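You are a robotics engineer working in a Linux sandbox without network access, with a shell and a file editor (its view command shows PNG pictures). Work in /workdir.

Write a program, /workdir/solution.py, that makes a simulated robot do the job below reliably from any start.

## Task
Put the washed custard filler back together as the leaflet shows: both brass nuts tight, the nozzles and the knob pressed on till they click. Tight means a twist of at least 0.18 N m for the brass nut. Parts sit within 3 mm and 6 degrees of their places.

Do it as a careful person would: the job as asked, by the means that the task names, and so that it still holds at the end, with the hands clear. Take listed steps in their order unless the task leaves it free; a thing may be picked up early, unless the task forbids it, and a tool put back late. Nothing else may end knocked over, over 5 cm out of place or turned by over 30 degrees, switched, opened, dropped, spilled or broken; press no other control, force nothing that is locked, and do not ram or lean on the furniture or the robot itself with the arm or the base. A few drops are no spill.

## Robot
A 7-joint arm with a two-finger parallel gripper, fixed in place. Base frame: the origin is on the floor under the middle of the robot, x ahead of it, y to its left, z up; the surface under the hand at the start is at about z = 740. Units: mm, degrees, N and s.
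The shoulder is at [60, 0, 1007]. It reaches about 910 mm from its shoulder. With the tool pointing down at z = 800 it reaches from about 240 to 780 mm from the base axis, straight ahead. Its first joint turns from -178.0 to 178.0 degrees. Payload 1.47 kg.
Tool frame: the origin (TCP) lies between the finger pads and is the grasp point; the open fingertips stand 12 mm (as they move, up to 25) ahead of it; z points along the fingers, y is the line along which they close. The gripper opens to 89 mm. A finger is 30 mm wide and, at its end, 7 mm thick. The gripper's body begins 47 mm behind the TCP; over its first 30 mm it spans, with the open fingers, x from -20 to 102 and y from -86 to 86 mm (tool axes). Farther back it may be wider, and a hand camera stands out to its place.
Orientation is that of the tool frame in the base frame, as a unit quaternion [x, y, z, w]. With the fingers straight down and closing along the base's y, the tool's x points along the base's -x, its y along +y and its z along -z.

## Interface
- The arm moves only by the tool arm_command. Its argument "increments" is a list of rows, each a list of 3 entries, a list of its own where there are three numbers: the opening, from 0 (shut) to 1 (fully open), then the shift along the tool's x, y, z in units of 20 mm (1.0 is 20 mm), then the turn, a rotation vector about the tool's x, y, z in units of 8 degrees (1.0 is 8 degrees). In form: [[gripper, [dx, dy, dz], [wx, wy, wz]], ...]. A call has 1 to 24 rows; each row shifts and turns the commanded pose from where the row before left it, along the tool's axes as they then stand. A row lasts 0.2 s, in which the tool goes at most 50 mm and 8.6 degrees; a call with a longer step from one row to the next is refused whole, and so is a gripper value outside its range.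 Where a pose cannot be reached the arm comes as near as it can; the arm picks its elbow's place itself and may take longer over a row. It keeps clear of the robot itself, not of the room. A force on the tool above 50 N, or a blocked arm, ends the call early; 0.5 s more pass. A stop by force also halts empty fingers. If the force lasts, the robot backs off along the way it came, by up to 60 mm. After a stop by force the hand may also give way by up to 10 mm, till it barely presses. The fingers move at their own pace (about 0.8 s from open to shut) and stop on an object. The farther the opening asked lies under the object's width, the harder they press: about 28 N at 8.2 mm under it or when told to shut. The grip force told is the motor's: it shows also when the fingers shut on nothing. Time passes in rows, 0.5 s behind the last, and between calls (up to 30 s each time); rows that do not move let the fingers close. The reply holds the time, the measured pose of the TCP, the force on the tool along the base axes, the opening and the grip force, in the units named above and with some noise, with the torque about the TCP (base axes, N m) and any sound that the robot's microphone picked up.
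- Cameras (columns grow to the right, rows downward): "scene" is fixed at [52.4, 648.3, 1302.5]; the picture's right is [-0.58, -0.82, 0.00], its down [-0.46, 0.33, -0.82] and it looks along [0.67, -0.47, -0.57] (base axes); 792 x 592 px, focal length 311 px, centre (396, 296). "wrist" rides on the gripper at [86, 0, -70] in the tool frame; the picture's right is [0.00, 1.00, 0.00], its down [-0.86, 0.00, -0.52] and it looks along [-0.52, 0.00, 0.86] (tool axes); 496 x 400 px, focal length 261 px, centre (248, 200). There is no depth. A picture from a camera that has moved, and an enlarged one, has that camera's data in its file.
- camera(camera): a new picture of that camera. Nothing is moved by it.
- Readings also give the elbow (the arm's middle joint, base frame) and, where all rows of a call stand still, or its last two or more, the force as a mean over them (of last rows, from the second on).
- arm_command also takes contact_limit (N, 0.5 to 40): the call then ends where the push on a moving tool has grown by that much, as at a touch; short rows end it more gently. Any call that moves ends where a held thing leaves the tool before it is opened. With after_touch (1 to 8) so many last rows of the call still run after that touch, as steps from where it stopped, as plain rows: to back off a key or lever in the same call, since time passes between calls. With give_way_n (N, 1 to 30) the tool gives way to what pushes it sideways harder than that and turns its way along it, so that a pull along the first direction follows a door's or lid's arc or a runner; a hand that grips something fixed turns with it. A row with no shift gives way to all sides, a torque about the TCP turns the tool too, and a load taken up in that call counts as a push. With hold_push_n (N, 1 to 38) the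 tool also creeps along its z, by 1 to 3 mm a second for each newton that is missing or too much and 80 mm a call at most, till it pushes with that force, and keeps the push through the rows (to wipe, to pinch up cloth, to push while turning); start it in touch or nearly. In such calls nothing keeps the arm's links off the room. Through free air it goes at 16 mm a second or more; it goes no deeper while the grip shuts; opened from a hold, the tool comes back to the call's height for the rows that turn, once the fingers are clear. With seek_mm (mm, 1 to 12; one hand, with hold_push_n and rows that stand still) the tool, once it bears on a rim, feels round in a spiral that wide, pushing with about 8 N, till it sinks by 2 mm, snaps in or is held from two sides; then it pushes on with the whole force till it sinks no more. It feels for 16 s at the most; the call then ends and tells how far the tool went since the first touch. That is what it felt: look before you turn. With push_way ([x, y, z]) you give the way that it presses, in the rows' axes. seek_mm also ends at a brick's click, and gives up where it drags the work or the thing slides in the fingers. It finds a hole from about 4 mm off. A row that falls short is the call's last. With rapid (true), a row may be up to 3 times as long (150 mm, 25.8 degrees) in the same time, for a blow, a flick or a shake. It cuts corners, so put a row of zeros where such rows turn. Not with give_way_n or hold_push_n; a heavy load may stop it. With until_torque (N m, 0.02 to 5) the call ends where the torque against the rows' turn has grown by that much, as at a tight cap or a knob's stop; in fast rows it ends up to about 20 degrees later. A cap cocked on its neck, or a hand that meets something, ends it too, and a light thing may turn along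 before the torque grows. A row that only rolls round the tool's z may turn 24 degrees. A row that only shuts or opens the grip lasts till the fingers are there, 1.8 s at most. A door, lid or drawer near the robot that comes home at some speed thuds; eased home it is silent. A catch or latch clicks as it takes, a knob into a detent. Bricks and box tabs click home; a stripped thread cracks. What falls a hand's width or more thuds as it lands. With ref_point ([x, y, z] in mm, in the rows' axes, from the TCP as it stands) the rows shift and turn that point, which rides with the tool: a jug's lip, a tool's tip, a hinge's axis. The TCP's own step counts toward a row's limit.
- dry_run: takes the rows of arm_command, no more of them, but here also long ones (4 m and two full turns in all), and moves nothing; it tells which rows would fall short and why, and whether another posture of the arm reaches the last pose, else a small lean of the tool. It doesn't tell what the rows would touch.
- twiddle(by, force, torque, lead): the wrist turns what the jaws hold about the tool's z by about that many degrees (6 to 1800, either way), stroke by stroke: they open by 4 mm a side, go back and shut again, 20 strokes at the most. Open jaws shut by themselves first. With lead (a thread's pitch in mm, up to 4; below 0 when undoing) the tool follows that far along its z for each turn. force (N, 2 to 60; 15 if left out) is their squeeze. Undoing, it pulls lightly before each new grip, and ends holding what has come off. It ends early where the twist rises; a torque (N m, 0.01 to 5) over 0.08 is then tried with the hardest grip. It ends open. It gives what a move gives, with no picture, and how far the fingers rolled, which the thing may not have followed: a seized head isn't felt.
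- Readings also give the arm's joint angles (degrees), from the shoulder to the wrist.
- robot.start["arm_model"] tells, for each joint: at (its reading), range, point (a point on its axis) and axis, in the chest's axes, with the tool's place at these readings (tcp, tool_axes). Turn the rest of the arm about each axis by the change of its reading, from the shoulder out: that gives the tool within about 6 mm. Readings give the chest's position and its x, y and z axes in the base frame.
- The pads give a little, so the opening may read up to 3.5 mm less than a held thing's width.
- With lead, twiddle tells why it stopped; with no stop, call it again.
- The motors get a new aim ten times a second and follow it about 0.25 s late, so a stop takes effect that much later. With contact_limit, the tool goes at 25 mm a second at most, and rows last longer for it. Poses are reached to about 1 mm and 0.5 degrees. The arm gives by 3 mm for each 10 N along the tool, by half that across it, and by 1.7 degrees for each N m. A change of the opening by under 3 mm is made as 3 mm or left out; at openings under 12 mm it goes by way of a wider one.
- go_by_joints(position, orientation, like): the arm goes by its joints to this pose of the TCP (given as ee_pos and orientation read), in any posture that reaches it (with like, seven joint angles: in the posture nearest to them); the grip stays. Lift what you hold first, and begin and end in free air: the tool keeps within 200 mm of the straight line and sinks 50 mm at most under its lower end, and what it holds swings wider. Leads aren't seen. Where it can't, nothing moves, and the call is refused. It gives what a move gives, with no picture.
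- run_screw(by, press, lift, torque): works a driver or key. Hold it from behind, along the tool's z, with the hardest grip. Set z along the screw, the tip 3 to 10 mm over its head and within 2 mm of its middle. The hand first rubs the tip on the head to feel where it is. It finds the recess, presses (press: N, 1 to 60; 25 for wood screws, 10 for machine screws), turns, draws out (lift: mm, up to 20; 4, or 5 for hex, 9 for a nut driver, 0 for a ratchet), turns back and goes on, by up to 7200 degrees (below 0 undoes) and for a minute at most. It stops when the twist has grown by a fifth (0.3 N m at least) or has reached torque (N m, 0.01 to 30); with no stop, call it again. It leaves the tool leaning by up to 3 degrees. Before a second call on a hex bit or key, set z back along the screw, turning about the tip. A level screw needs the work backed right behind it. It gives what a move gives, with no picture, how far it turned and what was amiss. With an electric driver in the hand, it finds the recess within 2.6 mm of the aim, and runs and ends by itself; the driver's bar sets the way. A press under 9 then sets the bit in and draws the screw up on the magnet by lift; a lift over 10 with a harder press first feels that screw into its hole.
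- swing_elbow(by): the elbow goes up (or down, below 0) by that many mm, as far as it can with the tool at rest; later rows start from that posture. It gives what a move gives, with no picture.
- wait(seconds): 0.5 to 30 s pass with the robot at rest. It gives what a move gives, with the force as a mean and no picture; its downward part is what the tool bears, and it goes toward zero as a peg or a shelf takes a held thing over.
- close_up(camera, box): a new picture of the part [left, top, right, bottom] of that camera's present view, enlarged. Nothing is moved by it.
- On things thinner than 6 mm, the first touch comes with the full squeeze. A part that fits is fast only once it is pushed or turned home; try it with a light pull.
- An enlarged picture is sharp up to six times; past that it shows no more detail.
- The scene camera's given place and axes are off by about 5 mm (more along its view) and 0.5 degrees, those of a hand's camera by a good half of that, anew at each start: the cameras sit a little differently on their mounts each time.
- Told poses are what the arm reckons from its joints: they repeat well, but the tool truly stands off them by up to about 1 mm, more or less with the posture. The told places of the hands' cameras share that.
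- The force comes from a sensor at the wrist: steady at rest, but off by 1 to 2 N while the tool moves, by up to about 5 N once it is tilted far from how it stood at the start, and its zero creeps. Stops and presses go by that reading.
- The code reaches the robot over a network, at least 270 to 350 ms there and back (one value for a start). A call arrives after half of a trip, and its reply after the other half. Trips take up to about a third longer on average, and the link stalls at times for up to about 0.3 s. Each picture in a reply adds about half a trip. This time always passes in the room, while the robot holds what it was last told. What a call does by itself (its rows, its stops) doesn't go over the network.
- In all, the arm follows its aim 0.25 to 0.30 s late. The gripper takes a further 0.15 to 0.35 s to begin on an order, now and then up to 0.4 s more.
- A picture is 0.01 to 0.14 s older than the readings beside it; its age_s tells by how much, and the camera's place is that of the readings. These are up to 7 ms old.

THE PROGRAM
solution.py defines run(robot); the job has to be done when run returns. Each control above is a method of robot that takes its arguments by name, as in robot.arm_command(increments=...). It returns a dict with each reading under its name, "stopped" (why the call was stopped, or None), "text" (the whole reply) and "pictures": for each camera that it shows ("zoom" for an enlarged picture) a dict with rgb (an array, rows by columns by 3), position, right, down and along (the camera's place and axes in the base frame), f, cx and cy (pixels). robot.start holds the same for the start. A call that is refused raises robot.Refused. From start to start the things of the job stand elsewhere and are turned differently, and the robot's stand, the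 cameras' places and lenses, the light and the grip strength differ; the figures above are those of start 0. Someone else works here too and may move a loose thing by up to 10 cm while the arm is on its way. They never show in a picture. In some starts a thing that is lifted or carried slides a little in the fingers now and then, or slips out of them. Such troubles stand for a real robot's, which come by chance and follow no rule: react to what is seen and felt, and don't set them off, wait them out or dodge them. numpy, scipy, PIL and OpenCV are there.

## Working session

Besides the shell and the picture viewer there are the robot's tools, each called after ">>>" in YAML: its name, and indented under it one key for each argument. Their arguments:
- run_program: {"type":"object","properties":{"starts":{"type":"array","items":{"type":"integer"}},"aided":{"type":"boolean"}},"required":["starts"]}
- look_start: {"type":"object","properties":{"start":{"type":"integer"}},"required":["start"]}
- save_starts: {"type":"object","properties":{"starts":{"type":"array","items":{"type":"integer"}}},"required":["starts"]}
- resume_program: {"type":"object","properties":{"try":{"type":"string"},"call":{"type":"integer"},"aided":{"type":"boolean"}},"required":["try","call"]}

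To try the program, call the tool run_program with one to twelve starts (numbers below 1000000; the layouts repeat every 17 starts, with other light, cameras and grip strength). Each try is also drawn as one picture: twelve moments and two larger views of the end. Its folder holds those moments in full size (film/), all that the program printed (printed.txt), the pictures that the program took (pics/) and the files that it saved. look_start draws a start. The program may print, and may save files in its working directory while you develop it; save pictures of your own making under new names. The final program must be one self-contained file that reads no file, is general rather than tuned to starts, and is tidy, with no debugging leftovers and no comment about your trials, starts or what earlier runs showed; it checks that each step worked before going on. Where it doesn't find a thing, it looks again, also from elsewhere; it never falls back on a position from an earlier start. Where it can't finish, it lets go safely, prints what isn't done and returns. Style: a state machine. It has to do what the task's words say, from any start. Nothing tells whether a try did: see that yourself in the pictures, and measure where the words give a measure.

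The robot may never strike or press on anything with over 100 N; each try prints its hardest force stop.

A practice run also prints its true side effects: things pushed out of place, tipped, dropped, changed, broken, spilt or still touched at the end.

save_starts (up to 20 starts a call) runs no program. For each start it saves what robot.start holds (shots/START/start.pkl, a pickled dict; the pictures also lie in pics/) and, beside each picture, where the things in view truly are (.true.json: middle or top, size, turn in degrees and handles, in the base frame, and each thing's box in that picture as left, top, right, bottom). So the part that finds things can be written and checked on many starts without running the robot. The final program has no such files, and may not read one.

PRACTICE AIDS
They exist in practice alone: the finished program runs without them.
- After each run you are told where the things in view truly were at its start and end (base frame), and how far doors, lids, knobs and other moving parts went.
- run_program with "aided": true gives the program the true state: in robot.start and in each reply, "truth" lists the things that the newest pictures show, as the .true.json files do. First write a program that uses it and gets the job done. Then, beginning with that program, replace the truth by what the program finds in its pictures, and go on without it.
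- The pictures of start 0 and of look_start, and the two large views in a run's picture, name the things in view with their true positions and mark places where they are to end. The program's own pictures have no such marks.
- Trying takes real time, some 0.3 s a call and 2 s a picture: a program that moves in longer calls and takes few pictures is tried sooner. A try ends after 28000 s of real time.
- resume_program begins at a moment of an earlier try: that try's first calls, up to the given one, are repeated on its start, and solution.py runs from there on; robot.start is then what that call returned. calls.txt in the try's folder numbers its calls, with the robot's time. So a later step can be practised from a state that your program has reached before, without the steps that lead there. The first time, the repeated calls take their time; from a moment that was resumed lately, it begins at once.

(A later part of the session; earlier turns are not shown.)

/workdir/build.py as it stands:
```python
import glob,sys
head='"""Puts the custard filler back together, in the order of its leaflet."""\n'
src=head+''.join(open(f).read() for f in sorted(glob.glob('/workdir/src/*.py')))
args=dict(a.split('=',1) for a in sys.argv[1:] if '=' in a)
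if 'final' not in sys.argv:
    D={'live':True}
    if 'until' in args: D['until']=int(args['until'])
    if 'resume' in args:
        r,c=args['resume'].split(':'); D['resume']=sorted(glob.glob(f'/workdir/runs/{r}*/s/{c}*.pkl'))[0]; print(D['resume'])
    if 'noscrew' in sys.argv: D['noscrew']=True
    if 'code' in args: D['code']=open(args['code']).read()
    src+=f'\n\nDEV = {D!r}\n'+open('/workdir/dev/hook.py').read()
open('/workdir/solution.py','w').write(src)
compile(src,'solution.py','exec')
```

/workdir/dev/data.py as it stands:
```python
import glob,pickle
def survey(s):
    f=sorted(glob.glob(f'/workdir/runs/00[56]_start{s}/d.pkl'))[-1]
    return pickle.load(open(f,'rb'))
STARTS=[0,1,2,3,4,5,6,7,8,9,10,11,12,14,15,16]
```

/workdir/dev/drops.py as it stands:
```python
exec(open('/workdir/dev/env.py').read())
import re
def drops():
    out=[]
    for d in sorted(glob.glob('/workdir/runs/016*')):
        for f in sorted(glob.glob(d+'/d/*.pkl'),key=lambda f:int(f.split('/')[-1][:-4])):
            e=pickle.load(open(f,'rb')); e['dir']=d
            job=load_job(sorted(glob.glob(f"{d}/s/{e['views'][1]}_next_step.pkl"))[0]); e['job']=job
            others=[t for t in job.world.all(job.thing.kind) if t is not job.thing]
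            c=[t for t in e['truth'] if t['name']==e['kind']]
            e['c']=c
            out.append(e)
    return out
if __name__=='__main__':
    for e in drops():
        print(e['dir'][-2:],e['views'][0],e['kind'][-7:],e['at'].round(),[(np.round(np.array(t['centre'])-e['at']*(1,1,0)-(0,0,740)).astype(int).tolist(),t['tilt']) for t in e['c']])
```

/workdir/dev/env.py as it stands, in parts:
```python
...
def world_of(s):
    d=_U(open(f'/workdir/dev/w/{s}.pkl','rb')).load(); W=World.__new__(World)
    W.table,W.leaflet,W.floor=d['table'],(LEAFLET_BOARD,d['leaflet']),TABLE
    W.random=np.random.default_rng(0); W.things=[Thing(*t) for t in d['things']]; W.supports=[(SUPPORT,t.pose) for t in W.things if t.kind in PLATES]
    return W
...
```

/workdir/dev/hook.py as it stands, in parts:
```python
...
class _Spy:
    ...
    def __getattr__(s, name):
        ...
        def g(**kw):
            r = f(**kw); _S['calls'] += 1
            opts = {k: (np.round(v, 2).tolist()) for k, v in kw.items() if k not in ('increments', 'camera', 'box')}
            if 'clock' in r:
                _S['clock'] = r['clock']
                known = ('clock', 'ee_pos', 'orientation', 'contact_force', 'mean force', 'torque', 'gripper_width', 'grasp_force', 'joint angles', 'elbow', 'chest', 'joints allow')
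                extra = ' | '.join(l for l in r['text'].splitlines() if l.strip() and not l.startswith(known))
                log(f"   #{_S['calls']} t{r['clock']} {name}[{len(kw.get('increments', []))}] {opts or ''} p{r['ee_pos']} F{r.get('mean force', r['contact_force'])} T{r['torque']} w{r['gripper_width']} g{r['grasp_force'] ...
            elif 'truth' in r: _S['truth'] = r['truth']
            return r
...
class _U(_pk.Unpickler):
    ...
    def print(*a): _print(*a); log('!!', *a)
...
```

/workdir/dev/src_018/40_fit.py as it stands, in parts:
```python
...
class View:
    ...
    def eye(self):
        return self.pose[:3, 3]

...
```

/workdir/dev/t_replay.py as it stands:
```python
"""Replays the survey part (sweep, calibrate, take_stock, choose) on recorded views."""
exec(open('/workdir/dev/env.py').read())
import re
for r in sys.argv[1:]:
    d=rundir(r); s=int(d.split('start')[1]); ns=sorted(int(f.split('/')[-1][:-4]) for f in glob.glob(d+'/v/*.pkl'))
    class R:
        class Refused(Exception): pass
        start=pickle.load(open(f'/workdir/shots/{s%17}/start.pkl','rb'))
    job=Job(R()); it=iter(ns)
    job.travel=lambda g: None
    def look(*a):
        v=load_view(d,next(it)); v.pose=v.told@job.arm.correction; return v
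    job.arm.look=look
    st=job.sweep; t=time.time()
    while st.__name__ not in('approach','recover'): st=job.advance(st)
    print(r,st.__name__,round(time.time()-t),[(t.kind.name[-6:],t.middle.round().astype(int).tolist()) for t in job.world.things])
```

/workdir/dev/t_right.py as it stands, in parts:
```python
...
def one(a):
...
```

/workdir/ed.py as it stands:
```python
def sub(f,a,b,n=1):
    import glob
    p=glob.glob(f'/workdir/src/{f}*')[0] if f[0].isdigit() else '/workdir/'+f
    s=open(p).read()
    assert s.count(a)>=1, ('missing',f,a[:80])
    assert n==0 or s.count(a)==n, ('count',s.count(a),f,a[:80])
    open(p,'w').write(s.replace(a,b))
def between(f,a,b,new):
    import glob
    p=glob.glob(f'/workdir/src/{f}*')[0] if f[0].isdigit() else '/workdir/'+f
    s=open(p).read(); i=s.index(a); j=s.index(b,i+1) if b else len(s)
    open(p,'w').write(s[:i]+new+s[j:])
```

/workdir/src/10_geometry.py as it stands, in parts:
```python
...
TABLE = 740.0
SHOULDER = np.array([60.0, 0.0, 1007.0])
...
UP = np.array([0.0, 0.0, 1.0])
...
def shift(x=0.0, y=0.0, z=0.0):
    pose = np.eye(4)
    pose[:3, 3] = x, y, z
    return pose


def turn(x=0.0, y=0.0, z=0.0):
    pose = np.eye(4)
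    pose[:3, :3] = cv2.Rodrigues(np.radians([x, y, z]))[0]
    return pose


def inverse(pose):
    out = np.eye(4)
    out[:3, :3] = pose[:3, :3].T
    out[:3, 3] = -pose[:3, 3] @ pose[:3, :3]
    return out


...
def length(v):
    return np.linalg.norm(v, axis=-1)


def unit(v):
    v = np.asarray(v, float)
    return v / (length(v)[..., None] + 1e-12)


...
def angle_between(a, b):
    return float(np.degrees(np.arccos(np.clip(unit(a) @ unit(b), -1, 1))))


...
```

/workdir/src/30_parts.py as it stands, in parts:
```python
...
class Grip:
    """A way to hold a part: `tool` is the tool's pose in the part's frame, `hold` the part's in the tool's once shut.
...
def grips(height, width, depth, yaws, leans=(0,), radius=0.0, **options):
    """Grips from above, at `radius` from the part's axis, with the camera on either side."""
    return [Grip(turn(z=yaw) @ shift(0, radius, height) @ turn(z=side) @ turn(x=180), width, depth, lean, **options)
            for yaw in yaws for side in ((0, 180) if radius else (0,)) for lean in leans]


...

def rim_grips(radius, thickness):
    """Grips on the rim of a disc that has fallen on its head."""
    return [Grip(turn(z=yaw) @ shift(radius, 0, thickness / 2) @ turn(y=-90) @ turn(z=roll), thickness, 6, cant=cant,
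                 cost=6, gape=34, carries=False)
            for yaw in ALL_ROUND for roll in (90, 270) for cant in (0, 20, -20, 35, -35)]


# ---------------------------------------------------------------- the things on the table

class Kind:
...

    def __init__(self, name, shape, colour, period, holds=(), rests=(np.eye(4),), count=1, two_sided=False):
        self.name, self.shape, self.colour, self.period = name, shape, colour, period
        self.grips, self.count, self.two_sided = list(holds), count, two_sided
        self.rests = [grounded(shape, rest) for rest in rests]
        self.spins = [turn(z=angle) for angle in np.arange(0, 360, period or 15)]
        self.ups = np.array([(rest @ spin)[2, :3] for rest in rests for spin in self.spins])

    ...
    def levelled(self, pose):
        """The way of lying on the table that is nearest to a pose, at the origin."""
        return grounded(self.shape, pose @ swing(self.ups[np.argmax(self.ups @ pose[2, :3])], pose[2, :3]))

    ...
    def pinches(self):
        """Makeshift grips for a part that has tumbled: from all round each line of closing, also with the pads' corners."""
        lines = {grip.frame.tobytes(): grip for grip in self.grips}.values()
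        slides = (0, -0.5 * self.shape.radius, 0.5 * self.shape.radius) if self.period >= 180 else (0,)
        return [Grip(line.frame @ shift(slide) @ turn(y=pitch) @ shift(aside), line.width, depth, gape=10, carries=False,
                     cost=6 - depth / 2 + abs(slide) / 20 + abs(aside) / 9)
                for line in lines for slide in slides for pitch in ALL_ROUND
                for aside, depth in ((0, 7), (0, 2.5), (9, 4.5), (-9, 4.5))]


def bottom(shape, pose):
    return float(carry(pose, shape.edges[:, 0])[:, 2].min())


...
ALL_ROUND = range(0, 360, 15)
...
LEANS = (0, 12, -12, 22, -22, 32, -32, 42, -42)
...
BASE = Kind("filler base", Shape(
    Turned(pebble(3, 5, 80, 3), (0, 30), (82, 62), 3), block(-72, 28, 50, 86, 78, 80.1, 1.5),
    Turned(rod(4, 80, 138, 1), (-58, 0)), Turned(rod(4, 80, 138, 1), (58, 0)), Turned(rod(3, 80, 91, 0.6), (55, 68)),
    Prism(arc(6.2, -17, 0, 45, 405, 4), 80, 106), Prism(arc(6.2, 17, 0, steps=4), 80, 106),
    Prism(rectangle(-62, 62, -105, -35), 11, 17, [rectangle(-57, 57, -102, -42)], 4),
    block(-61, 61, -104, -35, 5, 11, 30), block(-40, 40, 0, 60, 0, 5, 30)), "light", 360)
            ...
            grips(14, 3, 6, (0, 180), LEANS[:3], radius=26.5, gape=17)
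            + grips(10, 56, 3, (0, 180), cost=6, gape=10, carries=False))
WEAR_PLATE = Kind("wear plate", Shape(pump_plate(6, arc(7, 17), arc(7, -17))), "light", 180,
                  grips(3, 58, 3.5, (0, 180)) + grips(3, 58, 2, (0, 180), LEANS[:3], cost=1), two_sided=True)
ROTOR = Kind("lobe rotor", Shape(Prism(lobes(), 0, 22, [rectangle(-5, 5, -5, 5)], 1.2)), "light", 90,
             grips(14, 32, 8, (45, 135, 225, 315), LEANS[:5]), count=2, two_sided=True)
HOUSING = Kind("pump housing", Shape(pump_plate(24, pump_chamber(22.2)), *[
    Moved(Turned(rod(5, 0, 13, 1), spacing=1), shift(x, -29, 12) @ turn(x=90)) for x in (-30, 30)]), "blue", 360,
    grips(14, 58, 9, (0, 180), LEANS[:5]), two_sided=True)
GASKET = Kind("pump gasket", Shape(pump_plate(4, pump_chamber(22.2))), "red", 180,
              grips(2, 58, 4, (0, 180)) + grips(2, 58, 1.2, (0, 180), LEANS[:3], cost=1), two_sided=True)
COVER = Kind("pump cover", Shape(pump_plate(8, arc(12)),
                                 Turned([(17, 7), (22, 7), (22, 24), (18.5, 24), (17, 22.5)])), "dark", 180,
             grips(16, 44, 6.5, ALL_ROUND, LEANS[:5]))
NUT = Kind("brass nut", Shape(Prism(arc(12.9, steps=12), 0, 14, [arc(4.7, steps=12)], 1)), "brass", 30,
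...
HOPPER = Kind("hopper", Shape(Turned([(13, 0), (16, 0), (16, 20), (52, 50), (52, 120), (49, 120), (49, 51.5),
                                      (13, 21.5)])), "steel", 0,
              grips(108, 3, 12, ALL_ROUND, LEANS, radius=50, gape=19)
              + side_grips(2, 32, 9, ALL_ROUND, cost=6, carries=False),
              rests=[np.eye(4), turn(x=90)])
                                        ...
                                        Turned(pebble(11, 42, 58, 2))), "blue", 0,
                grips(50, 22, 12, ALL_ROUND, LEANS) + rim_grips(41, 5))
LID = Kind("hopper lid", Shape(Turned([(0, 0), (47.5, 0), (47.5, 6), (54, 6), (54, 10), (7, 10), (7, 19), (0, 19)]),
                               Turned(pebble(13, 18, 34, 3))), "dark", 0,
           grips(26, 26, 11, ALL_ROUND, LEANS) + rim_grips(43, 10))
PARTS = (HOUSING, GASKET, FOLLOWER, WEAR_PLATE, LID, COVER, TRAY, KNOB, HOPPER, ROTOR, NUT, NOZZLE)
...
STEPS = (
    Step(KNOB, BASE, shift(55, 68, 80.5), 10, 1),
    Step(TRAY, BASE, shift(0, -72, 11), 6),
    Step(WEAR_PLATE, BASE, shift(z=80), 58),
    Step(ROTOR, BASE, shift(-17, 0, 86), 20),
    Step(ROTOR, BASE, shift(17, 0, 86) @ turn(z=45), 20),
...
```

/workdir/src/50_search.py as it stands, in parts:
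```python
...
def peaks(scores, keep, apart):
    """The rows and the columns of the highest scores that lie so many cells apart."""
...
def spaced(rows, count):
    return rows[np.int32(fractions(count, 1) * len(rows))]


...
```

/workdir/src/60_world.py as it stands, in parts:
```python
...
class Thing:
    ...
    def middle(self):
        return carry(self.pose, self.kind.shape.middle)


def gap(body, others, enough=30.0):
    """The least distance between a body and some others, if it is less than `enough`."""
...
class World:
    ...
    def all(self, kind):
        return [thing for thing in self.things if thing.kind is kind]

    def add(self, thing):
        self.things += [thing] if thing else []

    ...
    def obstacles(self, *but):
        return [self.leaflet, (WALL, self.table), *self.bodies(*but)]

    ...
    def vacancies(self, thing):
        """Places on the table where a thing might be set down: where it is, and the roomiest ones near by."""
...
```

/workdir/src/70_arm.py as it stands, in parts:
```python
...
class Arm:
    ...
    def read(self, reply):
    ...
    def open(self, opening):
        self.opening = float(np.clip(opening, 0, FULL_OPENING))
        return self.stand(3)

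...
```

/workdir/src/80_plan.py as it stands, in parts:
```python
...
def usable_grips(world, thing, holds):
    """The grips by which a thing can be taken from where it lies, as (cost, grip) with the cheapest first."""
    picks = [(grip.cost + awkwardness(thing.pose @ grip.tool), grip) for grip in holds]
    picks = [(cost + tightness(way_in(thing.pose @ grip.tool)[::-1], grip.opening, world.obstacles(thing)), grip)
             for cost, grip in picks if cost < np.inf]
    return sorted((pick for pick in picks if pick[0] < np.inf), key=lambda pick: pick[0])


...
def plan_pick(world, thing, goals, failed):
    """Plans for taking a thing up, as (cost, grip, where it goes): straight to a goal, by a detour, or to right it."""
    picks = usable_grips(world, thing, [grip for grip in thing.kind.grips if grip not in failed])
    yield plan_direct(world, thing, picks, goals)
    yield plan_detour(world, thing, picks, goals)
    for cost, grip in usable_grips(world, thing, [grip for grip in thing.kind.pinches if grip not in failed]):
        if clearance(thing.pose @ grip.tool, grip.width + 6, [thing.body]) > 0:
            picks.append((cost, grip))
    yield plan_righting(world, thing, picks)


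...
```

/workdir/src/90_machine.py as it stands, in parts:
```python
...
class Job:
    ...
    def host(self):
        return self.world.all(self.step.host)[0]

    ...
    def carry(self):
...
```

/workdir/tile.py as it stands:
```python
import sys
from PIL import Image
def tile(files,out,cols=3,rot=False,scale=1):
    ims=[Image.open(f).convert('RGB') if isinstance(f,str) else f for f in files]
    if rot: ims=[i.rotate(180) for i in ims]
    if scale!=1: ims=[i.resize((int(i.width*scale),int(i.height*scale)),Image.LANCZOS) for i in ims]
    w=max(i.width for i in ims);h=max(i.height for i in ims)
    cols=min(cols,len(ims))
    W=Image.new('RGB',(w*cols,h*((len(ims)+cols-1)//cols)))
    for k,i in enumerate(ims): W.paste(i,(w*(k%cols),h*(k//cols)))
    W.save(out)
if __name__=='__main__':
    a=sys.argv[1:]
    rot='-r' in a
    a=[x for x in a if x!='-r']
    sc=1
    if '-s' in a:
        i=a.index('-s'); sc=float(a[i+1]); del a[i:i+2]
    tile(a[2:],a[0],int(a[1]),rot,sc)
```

```bash
cd /workdir && cat > /tmp/e.py <<'EOF'
from ed import *
between('30',"def rim_grips(","# ---------------------------------------------------------------- the things on the table",'''def edge_grips(radius, thickness, yaws, slides=(0,)):
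    """Makeshift grips across the thickness of a flat part whose edge stands up."""
    return [Grip(turn(z=yaw) @ shift(radius, slide, thickness / 2) @ turn(y=-90) @ turn(z=roll), thickness, 6, cant=cant,
                 cost=4 + abs(slide) / 20, gape=10 + abs(cant) / 2.5, carries=False)
            for yaw in yaws for slide in slides for roll in (90, 270) for cant in (0, 20, -20, 35, -35)]


def slant_grips(width, thickness):
    """Makeshift grips across the width of a plate that has one long edge on the table."""
    return [Grip(turn(z=yaw) @ shift(slide, 0, thickness / 2) @ turn(x=180 + slant), width * cos + thickness * abs(sin),
                 (width * abs(sin) + thickness * cos) / 2 - short, cost=3 + short + abs(slide) / 20, gape=10, carries=False)
            for slant in range(-40, 41, 2) for cos, sin in [turn(z=slant)[:2, 0]]
            for yaw in (0, 180) for slide in (0, -30, 30) for short in (1, thickness / 2)]


''')
sub('30',"holds=(), rests=(np.eye(4),), count=1, two_sided=False):","holds=(), makeshifts=(), rests=(np.eye(4),), count=1,\n                 two_sided=False):")
sub('30',"self.grips, self.count, self.two_sided = list(holds), count, two_sided","self.grips, self.makeshifts, self.count, self.two_sided = list(holds), list(makeshifts), count, two_sided")
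sub('30',"(9, 4.5), (-9, 4.5))]","(9, 4.5), (-9, 4.5))] + self.makeshifts")
sub('30',"gape=10, carries=False))\nWEAR","gape=10, carries=False), edge_grips(24, 20, (90, 270), (0, -30, 30)))\nWEAR")
sub('30',"grips(3, 58, 2, (0, 180), LEANS[:3], cost=1), two","grips(3, 58, 2, (0, 180), LEANS[:3], cost=1),\n                  slant_grips(58, 6) + edge_grips(22, 6, (90, 270), (0, -40, 40)), two")
sub('30',"grips(14, 58, 9, (0, 180), LEANS[:5]), two","grips(14, 58, 9, (0, 180), LEANS[:5]), edge_grips(20, 24, (90, 270), (0, -40, 40)), two")
sub('30',"grips(2, 58, 1.2, (0, 180), LEANS[:3], cost=1), two","grips(2, 58, 1.2, (0, 180), LEANS[:3], cost=1),\n              slant_grips(58, 4) + edge_grips(22, 4, (90, 270), (0, -40, 40)), two")
sub('30',"grips(16, 44, 6.5, ALL_ROUND, LEANS[:5]))","grips(16, 44, 6.5, ALL_ROUND, LEANS[:5]) + grips(4, 58, 3, (0, 180), cost=6, carries=False),\n             edge_grips(22, 8, (90, 270), (-42, 42)))")
sub('30'," + rim_grips(41, 5))",", edge_grips(41, 5, ALL_ROUND))")
sub('30'," + rim_grips(43, 10))",", edge_grips(44, 10, ALL_ROUND))")
EOF
PYTHONPATH=. python3 /tmp/e.py && cat > dev/t_right2.py <<'EOF'
__name__='x'
exec(open('/workdir/dev/drops.py').read())
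E=drops(); R=pickle.load(open('/tmp/hunt_res.pkl','rb'))
for e,r in zip(E,R):
    if not 0<=r[2]<14: continue
    job=e['job']; W=job.world; kind=job.thing.kind
    W.things=[t for t in W.things if not t.mounted and t is not job.thing]; t=Thing(kind,r[-1]); W.add(t)
    tilt=lambda p: angle_between(kind.levelled(p)[2,:3],p[2,:3])
    if tilt(t.pose)<7: continue
    st=[s for s in STEPS if s.kind is kind][0]; host=W.all(BASE)[0].pose@{BASE:np.eye(4),HOUSING:shift(z=86),COVER:shift(z=114),HOPPER:shift(z=122)}[st.host]
    goals=[host@st.seat@s for s in kind.spins]; t0=time.time()
    for n,(c,g,rest) in enumerate(plan_pick(W,t,goals,[])):
        if g: break
    print(f"{r[0]} {kind.name[-7:]} {tilt(t.pose):.0f} bottom {bottom(*t.body)-TABLE:.0f} "+(f"plan{n} cost {c:.1f} picklean {angle_between((t.pose@g.tool)[:3,2],-UP):.0f} w{g.width:.0f} gc{g.cost:.1f} tilt {tilt(rest):.0f} fall {bottom(kind.shape,rest)-TABLE:.0f}" if g else 'NONE')+f" {time.time()-t0:.0f}s")
EOF
export OMP_NUM_THREADS=1 OPENBLAS_NUM_THREADS=1; python3 dev/t_right.py "[0,1,2]" "[1,4,5,8,9,11,13,14,15]"; python3 dev/t_right2.py
```

```text
ass nut [ 89. -12.  12.] NONE 1s
ass nut [ 89. -12.  12.] plan2 cost 5.9 picklean 15 w25 gc4.8 tilt 15 fall 0 1s
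ass nut [ 89. -12.  12.] plan2 cost 6.0 picklean 15 w25 gc4.8 tilt 15 fall 0 1s
ip tray [90.  0.  0.] plan2 cost 6.3 picklean 0 w20 gc4.0 tilt 30 fall 0 1s
ip tray [90.  0.  0.] plan2 cost 6.5 picklean 0 w20 gc4.0 tilt 30 fall 0 1s
ip tray [90.  0.  0.] plan2 cost 6.3 picklean 0 w20 gc4.0 tilt 30 fall 0 1s
housing [-90.  -0.  -0.] NONE 1s
housing [-90.  -0.  -0.] plan2 cost 6.9 picklean 0 w24 gc4.0 tilt 30 fall 0 0s
housing [-90.  -0.  -0.] plan2 cost 6.4 picklean 0 w24 gc4.0 tilt 30 fall 0 0s
p cover [  0. 163.   0.] NONE 6s
p cover [  0. 163.   0.] plan2 cost 13.3 picklean 58 w58 gc6.7 tilt 45 fall 0 11s
p cover [  0. 163.   0.] plan2 cost 12.7 picklean 58 w58 gc4.4 tilt 45 fall 0 11s
p cover [  0. 180.   0.] plan2 cost 17.0 picklean 60 w58 gc6.7 tilt 60 fall 0 8s
p cover [  0. 180.   0.] plan2 cost 26.1 picklean 30 w58 gc4.4 tilt 90 fall 0 8s
p cover [  0. 180.   0.] NONE 8s
r plate [25.  0.  0.] plan2 cost 5.2 picklean 11 w57.72868349760581 gc4.0 tilt 17 fall 0 3s
r plate [25.  0.  0.] NONE 3s
r plate [25.  0.  0.] plan2 cost 5.4 picklean 9 w57.40700249932449 gc4.0 tilt 19 fall 0 3s
 gasket [15.  0.  0.] NONE 1s
 gasket [15.  0.  0.] plan0 cost 2.1 picklean 15 w58 gc1.0 tilt 0 fall 110 0s
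 gasket [15.  0.  0.] plan0 cost 1.8 picklean 15 w58 gc1.0 tilt 0 fall 109 0s
 gasket [40.  0.  0.] NONE 1s
 gasket [40.  0.  0.] plan2 cost 6.6 picklean 8 w51.30646663400553 gc4.0 tilt 29 fall 0 2s
 gasket [40.  0.  0.] plan2 cost 7.9 picklean 8 w51.30646663400553 gc5.5 tilt 22 fall 0 1s
per lid [180.   0.   0.] NONE 3s
per lid [180.   0.   0.] NONE 5s
per lid [180.   0.   0.] NONE 3s
1 ip tray 10 bottom 1 plan0 cost 1.0 picklean 10 w3 gc0.0 tilt 0 fall 10 0s
3 e rotor 79 bottom 79 plan2 cost 10.4 picklean 11 w32 gc4.8 tilt 30 fall 6 1s
5  gasket 30 bottom 3 plan0 cost 1.5 picklean 30 w58 gc0.0 tilt 0 fall 109 0s
11 r plate 15 bottom -1 plan0 cost 0.5 picklean 15 w22 gc0.0 tilt 0 fall 171 1s
12 per lid 177 bottom -5 NONE 1s
13 se knob 16 bottom 75 plan0 cost 2.0 picklean 9 w30 gc1.1 tilt 1 fall 82 0s
19  gasket 21 bottom 55 plan0 cost 2.9 picklean 21 w58 gc1.0 tilt 1 fall 110 0s
20 p cover 30 bottom 25 plan0 cost 0.7 picklean 30 w44 gc0.0 tilt 1 fall 114 0s
21 ass nut 9 bottom -1 plan0 cost 1.1 picklean 8 w25 gc0.6 tilt 1 fall 123 0s
25 r plate 12 bottom 3 plan0 cost 1.0 picklean 12 w22 gc0.6 tilt 1 fall 173 0s
33  gasket 17 bottom -2 plan2 cost 6.4 picklean 3 w57 gc5.5 tilt 11 fall 1 1s
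34 p cover 15 bottom 72 plan0 cost 0.3 picklean 15 w44 gc0.0 tilt 0 fall 114 1s
35 ass nut 8 bottom 3 plan0 cost 0.3 picklean 8 w25 gc0.0 tilt 0 fall 123 0s
36  nozzle 19 bottom 10 plan0 cost 0.9 picklean 11 w18 gc0.2 tilt 6 fall 90 0s
40 per lid 17 bottom 1 plan0 cost 0.2 picklean 17 w26 gc0.0 tilt 0 fall 236 1s
44 e rotor 81 bottom 2 plan0 cost 4.3 picklean 59 w32 gc1.1 tilt 0 fall 86 0s
45 e rotor 78 bottom 1 plan0 cost 3.6 picklean 56 w32 gc1.1 tilt 0 fall 86 0s
47  gasket 9 bottom 22 plan0 cost 1.2 picklean 9 w58 gc0.0 tilt 0 fall 110 0s
48 p cover 25 bottom 31 plan0 cost 0.6 picklean 25 w44 gc0.0 tilt 0 fall 114 0s
53 r plate 12 bottom 3 plan0 cost 0.2 picklean 12 w22 gc0.0 tilt 0 fall 173 1s
54 per lid 159 bottom 1 plan2 cost 11.7 picklean 62 w10 gc9.0 tilt 30 fall 0 2s
```

```bash
cd /workdir && python3 - <<'EOF'
s=open('dev/t_right.py').read()
s=s.replace("if g else 'NONE')","if g else f'NONE usable {len(usable_grips(W,t,kind.pinches))} near {[(o.kind.name,round(gap(t.body,[o.body],99))) for o in W.things if o is not t and gap(t.body,[o.body],99)<60]} leaf {gap(t.body,[W.leaflet],200):.0f} r {length(p[:2]):.0f}')")
open('dev/t_right.py','w').write(s)
EOF
export OMP_NUM_THREADS=1 OPENBLAS_NUM_THREADS=1; python3 dev/t_right.py "[0,1,2,3]" "[1,5,8,11,13,14,15]" | grep NONE
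```

```text
ass nut [ 89. -12.  12.] NONE usable 0 near [] leaf 11 r 703 2s
housing [-90.  -0.  -0.] NONE usable 9 near [('follower plate', 12), ('hopper', 27), ('hopper stand', 45)] leaf 200 r 697 1s
housing [-90.  -0.  -0.] NONE usable 29 near [('drip tray', 47), ('hopper stand', 14), ('brass nut', 10), ('filling nozzle', 47), ('filling nozzle', 15)] leaf 200 r 660 2s
p cover [  0. 163.   0.] NONE usable 120 near [('follower plate', 41), ('hopper', 13), ('hopper stand', 36)] leaf 200 r 714 13s
r plate [25.  0.  0.] NONE usable 0 near [('follower plate', 11), ('hopper', 24), ('hopper stand', 59), ('filling nozzle', 36)] leaf 200 r 662 6s
 gasket [15.  0.  0.] NONE usable 0 near [('filler base', 49), ('hopper', 22)] leaf 36 r 713 3s
 gasket [40.  0.  0.] NONE usable 0 near [('filler base', 50), ('hopper', 26), ('hopper stand', 35)] leaf 36 r 677 1s
per lid [180.   0.   0.] NONE usable 16 near [('filler base', 46), ('hopper', 33)] leaf 10 r 700 5s
per lid [180.   0.   0.] NONE usable 262 near [('follower plate', 19)] leaf 200 r 646 7s
per lid [180.   0.   0.] NONE usable 238 near [('follower plate', 17), ('drip tray', 14), ('hopper stand', 43)] leaf 200 r 683 6s
per lid [180.   0.   0.] NONE usable 252 near [('follower plate', 59), ('drip tray', 17)] leaf 200 r 701 5s
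```

```bash
cd /workdir && cat > /tmp/e.py <<'EOF'
from ed import *
sub('80',"grip.width + 6, [thing.body]","grip.opening - 3, [thing.body]")
EOF
PYTHONPATH=. python3 /tmp/e.py; export OMP_NUM_THREADS=1 OPENBLAS_NUM_THREADS=1; python3 dev/t_right.py "[0,1,2,3]" "[5,8,15]"; python3 dev/t_fake.py "[0,6,8,9,16,1]" "[0,1]" 1 | cut -c1-700
```

```text
housing [-90.  -0.  -0.] NONE usable 9 near [('follower plate', 12), ('hopper', 27), ('hopper stand', 45)] leaf 200 r 697 1s
housing [-90.  -0.  -0.] plan2 cost 6.9 picklean 0 w24 gc4.0 tilt 30 fall 0 1s
housing [-90.  -0.  -0.] plan2 cost 6.4 picklean 0 w24 gc4.0 tilt 30 fall 0 1s
housing [-90.  -0.  -0.] NONE usable 29 near [('drip tray', 47), ('hopper stand', 14), ('brass nut', 10), ('filling nozzle', 47), ('filling nozzle', 15)] leaf 200 r 660 2s
p cover [  0. 163.   0.] NONE usable 120 near [('follower plate', 41), ('hopper', 13), ('hopper stand', 36)] leaf 200 r 714 15s
p cover [  0. 163.   0.] plan2 cost 13.3 picklean 58 w58 gc6.7 tilt 45 fall 0 11s
p cover [  0. 163.   0.] plan2 cost 12.7 picklean 58 w58 gc4.4 tilt 45 fall 0 12s
p cover [  0. 163.   0.] plan2 cost 16.6 picklean 62 w58 gc2.5 tilt 75 fall 0 14s
per lid [180.   0.   0.] NONE usable 16 near [('filler base', 46), ('hopper', 33)] leaf 10 r 700 5s
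per lid [180.   0.   0.] plan2 cost 15.5 picklean 55 w10 gc12.8 tilt 30 fall 0 3s
per lid [180.   0.   0.] plan2 cost 15.7 picklean 55 w10 gc12.8 tilt 30 fall 0 3s
per lid [180.   0.   0.] plan2 cost 15.8 picklean 55 w10 gc12.8 tilt 30 fall 0 3smultiprocessing.pool.RemoteTraceback: 
"""
Traceback (most recent call last):
  File "/workdir/dev/t_fake.py", line 68, in trial
    r=R(); job=Job(r); r.pose=job.arm.pose.copy(); r.w=88.9; r.roll=job.arm.roll; job.world=W
                                                                    ^^^^^^^^^^^^
AttributeError: 'Arm' object has no attribute 'roll'
"""

The above exception was the direct cause of the following exception:

Traceback (most recent call last):
  File "/workdir/dev/t_fake.py", line 101, in <module>
    for o in p.starmap(trial,[(L,s,float(sys.argv[3]),'-v' in sys.argv) for L in Ls for s in seeds],1): print(o)
             ~~~~~~~~~^^^^^^^^^^^^^^^^^^^^^^^^^^^^^^^^^^^^^^^^^^^^^^^^^^^^^^^^^^^^^^^^^^^^^^^^^^^^^^^^
AttributeError: 'Arm' object has no attribute 'roll'
```

```bash
cd /workdir && sed -i 's/r.roll=job.arm.roll/r.roll=-job.arm.joints[6]/' dev/t_fake.py && cat > /tmp/t.py <<'EOF'
src=open('/workdir/dev/t_right.py').read().split('with Pool')[0]
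exec(src)
_pr=plan_righting
def plan_righting(W,t,picks):
    print('picks',len(picks),[(round(c,1),g.width) for c,g in picks][:30])
    obst=W.obstacles(t)+W.supports
    for p in W.vacancies(t): print(p,[round(gap((t.kind.shape,shift(*p)@turn(z=y)@t.kind.rests[0]),obst)) for y in range(0,180,30)])
    return _pr(W,t,picks)
print(one((5,3))); print(one((8,0)))
EOF
export OMP_NUM_THREADS=1 OPENBLAS_NUM_THREADS=1; python3 /tmp/t.py;  python3 dev/t_fake.py "[0,6,8,9,16,1]" "[0,1]" 1 | cut -c1-700
```

```text
picks 29 [(np.float64(4.0), 24), (np.float64(6.0), 24), (np.float64(6.0), 24), (np.float64(6.5), 24), (np.float64(8.4), 24), (np.float64(8.6), 24), (np.float64(9.3), 24), (np.float64(9.5), 24), (np.float64(11.3), 24), (np.float64(11.3), 24), (np.float64(11.4), 24), (np.float64(11.5), 24), (np.float64(11.9), 24), (np.float64(11.9), 24), (np.float64(13.3), 24), (np.float64(13.6), 24), (np.float64(13.8), 24), (np.float64(13.8), 24), (np.float64(13.9), 24), (np.float64(14.0), 24), (np.float64(15.3), 24), (np.float64(15.3), 24), (np.float64(15.6), 24), (np.float64(15.9), 24), (np.float64(16.0), 24), (np.float64(17.8), 24), (np.float64(17.9), 24), (np.float64(17.9), 24), (np.float64(19.1), 24)]
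[644.57 141.98 740.  ] [-10, -5, -10, -12, -6, -6]
[605.7  132.54 740.  ] [-4, -11, -11, -10, -10, -10]
[566.83 123.1  740.  ] [-11, -10, -10, -10, -10, -10]
[680.57 112.86 740.  ] [13, 2, -4, -5, -5, 7]
[701.8  134.06 740.  ] [-1, 13, 3, -7, -6, -5]
[616.95 134.13 740.  ] [-6, -10, -11, -10, -10, -10]
housing [-90.  -0.  -0.] NONE usable 29 near [('drip tray', 47), ('hopper stand', 14), ('brass nut', 10), ('filling nozzle', 47), ('filling nozzle', 15)] leaf 200 r 660 2s
picks 0 []
[ 672.53 -239.35  740.  ] [15, -4, -4, 2, 19, 20]
[ 635.27 -224.79  740.  ] [-4, 0, -4, -4, -4, -4]
[ 598.02 -210.24  740.  ] [-4, -4, -4, -4, -4, -4]
[691.82 -39.64 740.  ] [19, 17, 0, 1, -1, 14]
[ 631.95 -219.69  740.  ] [-4, 6, -4, -4, -4, -4]
[ 512.07 -369.78  740.  ] [-4, -4, -4, 10, 18, -2]
p cover [  0. 163.   0.] NONE usable 120 near [('follower plate', 41), ('hopper', 13), ('hopper stand', 36)] leaf 200 r 714 11s
L0 seed 0 left 0 calls 369 pics 184 cpu 36 :: 
L0 seed 1 left 0 calls 326 pics 166 cpu 38 :: 
L6 seed 0 left 13 calls 114 pics 49 cpu 26 :: <wear plate, choose: there is no way to grip it>; <wear plate, choose: there is no way to grip it>; <wear plate, choose: there is no way to grip it>; <wear plate, choose: there is no way to grip it>; <wear plate, choose: there is no way to grip it>; <wear plate, choose: there is no way to grip it>; <wear plate, choose: there is no way to grip it>; <wear plate, choose: there is no way to grip it>; <Not done: wear plate, lobe rotor, lobe rotor, pump housing, pump gasket, pump cover, brass nut, brass nut, filling nozzle, filling nozzle, hopper, follower plate, hopper lid>
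L6 seed 1 left 6 calls 224 pics 109 cpu 44 :: gasket/pick:bump -2; <brass nut, choose: there is no way to grip it>; <brass nut, choose: there is no way to grip it>; <brass nut, choose: there is no way to grip it>; <brass nut, choose: there is no way to grip it>; <brass nut, choose: there is no way to grip it>; <brass nut, choose: there is no way to grip it>; <brass nut, choose: there is no way to grip it>; <brass nut, choose: there is no way to grip it>; <brass nut, choose: there is no way to grip it>; <brass nut, choose: there is no way to grip it>; <brass nut, choose: there is no way to grip it>; <Not done: brass nut, filling nozzle, filling nozzle, hopper, follower plate, hopper lid>
L8 seed 0 left 0 calls 315 pics 157 cpu 30 :: gasket/pick:bump -2
L8 seed 1 left 0 calls 472 pics 223 cpu 60 :: <hopper, set_down: it still lies badly>
L9 seed 0 left 11 calls 130 pics 58 cpu 15 ::  plate/pick:bump -1; <lobe rotor, choose: there is no way to grip it>; <lobe rotor, choose: there is no way to grip it>; <lobe rotor, choose: there is no way to grip it>; <lobe rotor, choose: there is no way to grip it>; <lobe rotor, choose: there is no way to grip it>; <lobe rotor, choose: there is no way to grip it>; <lobe rotor, choose: there is no way to grip it>; <lobe rotor, choose: there is no way to grip it>; <lobe rotor, choose: there is no way to grip it>; <Not done: lobe rotor, pump housing, pump gasket, pump cover, brass nut, brass nut, filling nozzle, filling nozzle, hopper, follower plate, hopper lid>
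L9 seed 1 left 0 calls 297 pics 148 cpu 43 ::  plate/pick:bump -1
L16 seed 0 left 9 calls 232 pics 105 cpu 48 :: gasket/pick:bump -2; <pump gasket, choose: there is no way to grip it>; <pump gasket, choose: there is no way to grip it>; <pump gasket, choose: there is no way to grip it>; <pump gasket, choose: there is no way to grip it>; <pump gasket, choose: there is no way to grip it>; <pump gasket, choose: there is no way to grip it>; <pump gasket, choose: there is no way to grip it>; <pump gasket, choose: there is no way to grip it>; <pump gasket, choose: there is no way to grip it>; <Not done: pump gasket, pump cover, brass nut, brass nut, filling nozzle, filling nozzle, hopper, follower plate, hopper lid>
L16 seed 1 left 0 calls 364 pics 181 cpu 54 ::  plate/pick:bump -1;  plate/pick:bump -1;  plate/set_down:bump -2; gasket/pick:bump -2; gasket/pick:bump -2
L1 seed 0 left 0 calls 344 pics 174 cpu 41 :: e knob/approach:roll 183; gasket/pick:bump -2
L1 seed 1 left 9 calls 192 pics 92 cpu 31 :: e knob/approach:roll 183;  plate/pick:bump -1; <pump gasket, choose: there is no way to grip it>; <pump gasket, choose: there is no way to grip it>; <pump gasket, choose: there is no way to grip it>; <pump gasket, choose: there is no way to grip it>; <pump gasket, choose: there is no way to grip it>; <pump gasket, choose: there is no way to grip it>; <Not done: pump gasket, pump cover, brass nut, brass nut, filling nozzle, filling nozzle, hopper, follower plate, hopper lid>
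```

```bash
cd /workdir && cat > dev/t_tight.py <<'EOF'
exec(open('/workdir/dev/env.py').read())
cv2.setNumThreads(1)
from multiprocessing import Pool
import collections
def one(seed):
    rng=np.random.default_rng(seed); L=[l for l in range(17) if l!=13][seed%16]; W=world_of(L); n=rng.integers(15); st=STEPS[n]; kind=st.kind
    for s in STEPS[:n]:
        t=[t for t in W.all(s.kind) if not t.mounted][0]; t.pose=W.all(s.host)[0].pose@s.seat; t.mounted=True
    t=[t for t in W.all(kind) if not t.mounted][0]; a=t.middle; goal=W.all(st.host)[0].pose@st.seat
    while True:
        p=a+rng.uniform(0,1)*(goal[:3,3]-a)+rng.normal(0,45,3)
        t.pose=shift(p[0],p[1],TABLE)@turn(z=rng.uniform(0,360))@kind.rests[rng.integers(len(kind.rests))]
        if gap(t.body,W.obstacles(t)+W.supports)>2 and (np.abs(carry(inverse(W.table),p)[:2])<(480,255)).all(): break
    t0=time.time()
    for n,(c,g,rest) in enumerate(plan_pick(W,t,[goal@s for s in kind.spins],[])):
        if g: break
    return (n if g else -1), f"{seed} {kind.name[-7:]} plan{n if g else -1} near {[(o.kind.name,round(gap(t.body,[o.body],99))) for o in W.things if o is not t and gap(t.body,[o.body],99)<40]} leaf {gap(t.body,[W.leaflet],200):.0f} r {length(p[:2]):.0f} {time.time()-t0:.0f}s"
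if __name__=='__main__':
  with Pool(2) as p: R=p.map(one,eval(sys.argv[1]),1)
  for n,s in R:
    if n<0 or n>=int(sys.argv[2]): print(s)
  print(collections.Counter(n for n,_ in R))
EOF
cat > /tmp/e.py <<'EOF'
from ed import *
between('60',"    def vacancies(",None,'''    def vacancies(self, thing):
        """Places on the table where a thing might be set down: where it is, and the roomiest ones near by."""
        x, y = np.meshgrid(np.arange(-440, 441, 20), np.arange(-220, 221, 20))
        places = carry(self.table, np.stack([x, y, 0 * x], axis=-1))[..., :2]
        bodies = self.obstacles(thing) + self.supports
        clutter = cKDTree(np.vstack([carry(pose, shape.skin)[:, :2] for shape, pose in bodies]))
        outline = spaced(carry(thing.kind.levelled(thing.pose), thing.kind.shape.skin), 40)
        rooms = [clutter.query(places[..., None, :] + carry(turn(z=yaw), outline)[:, :2])[0].min(axis=-1)
                 for yaw in range(0, 360, 30)]
        merit = np.minimum(np.percentile(rooms, 80, axis=0), 45) - 0.03 * length(places - thing.middle[:2])
        merit -= 100 * (np.abs(length(places - SHOULDER[:2]) - 500) > 170)
        inward = unit((SHOULDER - thing.middle)[:2])
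        near = [thing.middle[:2] + step * inward for step in (0, 40, 80)] * (bottom(*thing.body) < self.floor + 10)
        return [np.append(place, self.floor) for place in (*near, *places[peaks(merit, 6, 3)])]

''')
EOF
PYTHONPATH=. python3 /tmp/e.py; export OMP_NUM_THREADS=1 OPENBLAS_NUM_THREADS=1; python3 dev/t_tight.py "range(300)" 2
```

```text
4  nozzle plan-1 near [('filler base', 15)] leaf 136 r 583 9s
14 r plate plan2 near [('filler base', 24), ('pump housing', 15), ('brass nut', 5)] leaf 155 r 475 3s
34 se knob plan2 near [] leaf 21 r 706 4s
38 e rotor plan2 near [('filler base', 25), ('pump housing', 6)] leaf 136 r 519 2s
49 se knob plan2 near [('filler base', 36), ('hopper', 25), ('hopper stand', 22)] leaf 163 r 587 7s
65 r plate plan2 near [('pump gasket', 22), ('lobe rotor', 8), ('brass nut', 22), ('brass nut', 16)] leaf 161 r 439 3s
69 se knob plan-1 near [('hopper', 4)] leaf 175 r 729 3s
74 r plate plan2 near [('pump housing', 20), ('lobe rotor', 3)] leaf 191 r 437 3s
84 ass nut plan-1 near [('filler base', 2), ('drip tray', 10)] leaf 157 r 510 4s
97 r plate plan2 near [('filler base', 33), ('lobe rotor', 32), ('brass nut', 17), ('brass nut', 3)] leaf 200 r 402 3s
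102  gasket plan-1 near [('filler base', 19), ('brass nut', 24)] leaf 128 r 469 4s
108 se knob plan-1 near [('hopper', 3)] leaf 200 r 605 4s
115 ass nut plan2 near [('filler base', 10), ('drip tray', 18)] leaf 170 r 506 4s
134  nozzle plan-1 near [('filler base', 4), ('hopper stand', 39)] leaf 156 r 571 9s
139  gasket plan2 near [('brass nut', 14)] leaf 99 r 512 3s
152  nozzle plan-1 near [('filler base', 7), ('filling nozzle', 5)] leaf 200 r 483 8s
203 e rotor plan-1 near [('filler base', 4), ('drip tray', 11), ('brass nut', 36)] leaf 177 r 451 2s
210 e rotor plan2 near [('filler base', 6), ('pump housing', 38)] leaf 114 r 535 1s
213 r plate plan2 near [('filler base', 4), ('pump housing', 11), ('lobe rotor', 25), ('lobe rotor', 11)] leaf 88 r 563 3s
231 e rotor plan-1 near [('filler base', 18), ('drip tray', 25), ('filling nozzle', 2)] leaf 200 r 560 1s
235  nozzle plan2 near [('filler base', 16), ('drip tray', 39), ('hopper stand', 39)] leaf 200 r 503 9s
246  nozzle plan-1 near [('filler base', 10)] leaf 200 r 512 7s
262  nozzle plan2 near [('filler base', 23), ('hopper stand', 3)] leaf 150 r 651 7s
288 e rotor plan2 near [('filler base', 18), ('pump housing', 21)] leaf 119 r 525 1s
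297 r plate plan2 near [('lobe rotor', 21), ('brass nut', 7)] leaf 200 r 412 3s
Counter({0: 265, 2: 15, -1: 10, 1: 10})
```

```bash
cd /workdir && export OMP_NUM_THREADS=1 OPENBLAS_NUM_THREADS=1; python3 dev/t_replay.py 012_start19 | cut -c1-300; python3 dev/t_fake.py "[6,8,9,16]" "[0]" 0 | cut -c1-400; python3 build.py noscrew
```

```text
L6 seed 0 left 0 calls 183 pics 95 cpu 26 :: 
L8 seed 0 left 0 calls 193 pics 98 cpu 23 :: 
L9 seed 0 left 0 calls 175 pics 95 cpu 17 :: 
L16 seed 0 left 0 calls 182 pics 98 cpu 24 :: 
Traceback (most recent call last):
  File "/workdir/dev/t_replay.py", line 15, in <module>
    while st.__name__ not in('approach','recover'): st=job.advance(st)
                                                       ~~~~~~~~~~~^^^^
  File "/workdir/src/90_machine.py", line 35, in advance
    return state()
  File "/workdir/src/90_machine.py", line 203, in sweep
    self.travel(from_polar([middle + offset, radius, height, 0, lean, 0]), slack=8)
    ~~~~~~~~~~~^^^^^^^^^^^^^^^^^^^^^^^^^^^^^^^^^^^^^^^^^^^^^^^^^^^^^^^^^^^^^^^^^^^^
TypeError: <lambda>() got an unexpected keyword argument 'slack'
```

```bash
cd /workdir && export OMP_NUM_THREADS=1 OPENBLAS_NUM_THREADS=1; sed -i 's/job.travel=lambda g: None/job.travel=lambda g,**k: None/' dev/t_replay.py; python3 dev/t_replay.py 012_start19 | cut -c1-300; sed -i "s/            elif 'truth' in r: _S\['truth'\] = r\['truth'\]/            elif name == 'dry_run':\n                if 'fall short' in r['text'] or _S['calls'] < 5: log('   dry', r['text'])\n            elif 'truth' in r: _S['truth'] = r['truth']/" dev/hook.py; python3 build.py noscrew until=1
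```

```text
012_start19 approach 35 [('r base', [545, -30, 809]), ('ousing', [607, 151, 753]), ('gasket', [494, 324, 755]), (' plate', [655, -391, 770]), (' plate', [404, 330, 761]), ('er lid', [463, -424, 757]), (' cover', [594, 356, 764]), ('p tray', [470, -311, 750]), ('e knob', [396, -52, 749]), ('hopper', 
```

>>> run_program:
  starts: [41]

```text
start 41: the program ran to its end; ended at 135 s after 75 calls; force stops 0; side effects: none; picture: runs/019_start41/film.png
truly, at the start (base frame, mm): custard filler base middle [500.0, 322.0, 809.0], turned -46.0 degrees; wear plate middle [187.0, 502.0, 756.0], turned -41.0 degrees; pump gasket middle [247.0, 570.0, 755.0], turned -41.0 degrees; pump cover middle [306.0, 637.0, 765.0], turned -41.0 degrees; pump housing middle [405.0, 492.0, 752.0], turned -45.0 degrees; lobe rotor middle [279.0, 327.0, 751.0], turned 88.0 degrees; lobe rotor middle [376.0, 383.0, 751.0], turned 135.0 degrees; hopper middle [768.0, 322.0, 800.0], turned -152.0 degrees; follower plate middle [852.0, 192.0, 769.0], turned -179.0 degrees; hopper lid middle [719.0, -24.0, 757.0], turned 117.0 degrees; drip tray middle [661.0, 104.0, 750.0], turned 46.0 degrees; brass nut middle [440.0, 557.0, 747.0], turned 94.0 degrees; filling nozzle middle [521.0, 161.0, 747.0], turned -45.0 degrees; brass nut middle [224.0, 376.0, 747.0], turned -24.0 degrees; filling nozzle middle [612.0, 182.0, 747.0], turned -55.0 degrees; dose knob middle [415.0, 217.0, 749.0], turned 121.0 degrees
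truly, at the end (base frame, mm): custard filler base middle [500.0, 322.0, 809.0], turned -46.0 degrees; wear plate middle [187.0, 502.0, 756.0], turned -41.0 degrees; pump gasket middle [247.0, 570.0, 755.0], turned -41.0 degrees; pump cover middle [306.0, 637.0, 765.0], turned -41.0 degrees; pump housing middle [405.0, 492.0, 752.0], turned -45.0 degrees; lobe rotor middle [279.0, 327.0, 751.0], turned 88.0 degrees; lobe rotor middle [376.0, 383.0, 751.0], turned 135.0 degrees; hopper middle [768.0, 322.0, 800.0], turned -152.0 degrees; follower plate middle [852.0, 192.0, 769.0], turned -179.0 degrees; hopper lid middle [719.0, -24.0, 757.0], turned 117.0 degrees; drip tray middle [661.0, 104.0, 750.0], turned 46.0 degrees; brass nut middle [440.0, 557.0, 747.0], turned 94.0 degrees; filling nozzle middle [521.0, 161.0, 747.0], turned -45.0 degrees; brass nut middle [224.0, 376.0, 747.0], turned -24.0 degrees; filling nozzle middle [612.0, 182.0, 747.0], turned -55.0 degrees; dose knob middle [590.0, 333.0, 830.0], turned 123.0 degrees
left 14 t 134.7 real 213 cpu 34
```

```bash
cd /workdir && grep -n "dry\|go_by\|!!" runs/019*/log.txt | cut -c1-300; grep "#" runs/019*/log.txt | sed -n '1,22p' | sed 's/F\[.*J7/J/' | cut -c1-150;  python3 build.py noscrew
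```

```text
2:   dry every row is in reach
4:   dry every row is in reach
93:!! left 14 t 134.7 real 213 cpu 34
   #2 t4.7 arm_command[18]  p[22.2, 528.6, 1100.1] J 57,-17,34,123,17,38,-12,12,-20,1300 :: 
   #5 t7.6 arm_command[6]  p[206.1, 509.3, 1099.5] J 45,-16,26,123,12,37,-9,20,-8,1302 :: 
   #8 t10.8 arm_command[6]  p[371.1, 428.7, 1099.3] J 34,-15,18,124,8,37,-6,29,-1,1303 :: 
   #11 t14.1 arm_command[7]  p[498.7, 296.1, 1100.0] J 24,-14,10,124,4,36,-3,36,-1,1304 :: 
   #14 t17.0 arm_command[6]  p[574.6, 128.3, 1100.4] J 13,-14,1,123,0,37,-1,41,-3,1304 :: 
   #17 t19.9 arm_command[6]  p[587.0, -55.3, 1100.0] J 2,-14,-7,124,-3,36,2,38,-8,1304 :: 
   #20 t23.1 arm_command[6]  p[535.4, -232.8, 1100.2] J -6,-15,-19,124,-9,37,6,31,-14,1303 :: 
   #23 t26.3 arm_command[7]  p[422.3, -70.4, 1070.3] J -1,-41,-8,143,-8,54,7,-95,-6,1261 :: 
   #26 t29.1 arm_command[5]  p[418.7, 90.6, 1069.9] J 14,-41,0,143,-1,53,1,-87,-38,1263 :: 
   #29 t32.0 arm_command[5]  p[346.9, 233.3, 1070.4] J 30,-41,7,143,7,54,-6,-76,-70,1263 :: 
   #32 t34.8 arm_command[5]  p[221.6, 332.8, 1070.4] J 46,-42,14,143,14,55,-11,-58,-106,1259 :: 
   #35 t37.6 arm_command[5]  p[66.2, 369.9, 1070.3] J 62,-44,20,142,22,57,-18,-35,-138,1253 :: 
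   #38 t49.7 arm_command[17]  p[503.2, 318.5, 939.9] J 40,16,-5,102,2,63,-136,162,80,1275 :: 
   #41 t54.2 arm_command[14]  p[503.2, 318.8, 940.0] J 50,16,-16,102,5,63,-48,155,90,1274 :: 
   #44 t58.8 arm_command[14]  p[502.9, 318.8, 940.2] J 60,17,-27,102,9,63,39,147,102,1273 :: 
   #47 t63.5 arm_command[14]  p[503.0, 319.0, 940.2] J 71,20,-41,101,14,64,125,136,119,1269 :: 
   #50 t94.1 arm_command[22]  p[408.4, 211.5, 849.4] J 76,-10,-47,150,-17,25,14,94,-24,1302 :: 
   #52 t96.2 arm_command[3]  p[407.4, 212.1, 794.0] J 81,4,-47,152,10,13,-6,107,50,1297 :: 
   #54 t99.2 arm_command[7] {'contact_limit': 5} p[412.6, 214.5, 769.6] J 76,12,-39,150,31,11,-21,116,88,1286 :: 
   #55 t101.0 arm_command[3]  p[412.3, 214.4, 769.7] J 76,12,-39,150,31,11,-21,116,88,1286 :: 
   #56 t102.7 arm_command[4]  p[411.6, 214.5, 810.1] J 88,1,-56,151,1,16,1,105,32,1300 :: 
   #59 t107.1 arm_command[11]  p[587.6, 331.9, 878.7] J 70,34,-45,100,32,46,-18,162,172,1228 :: 
```

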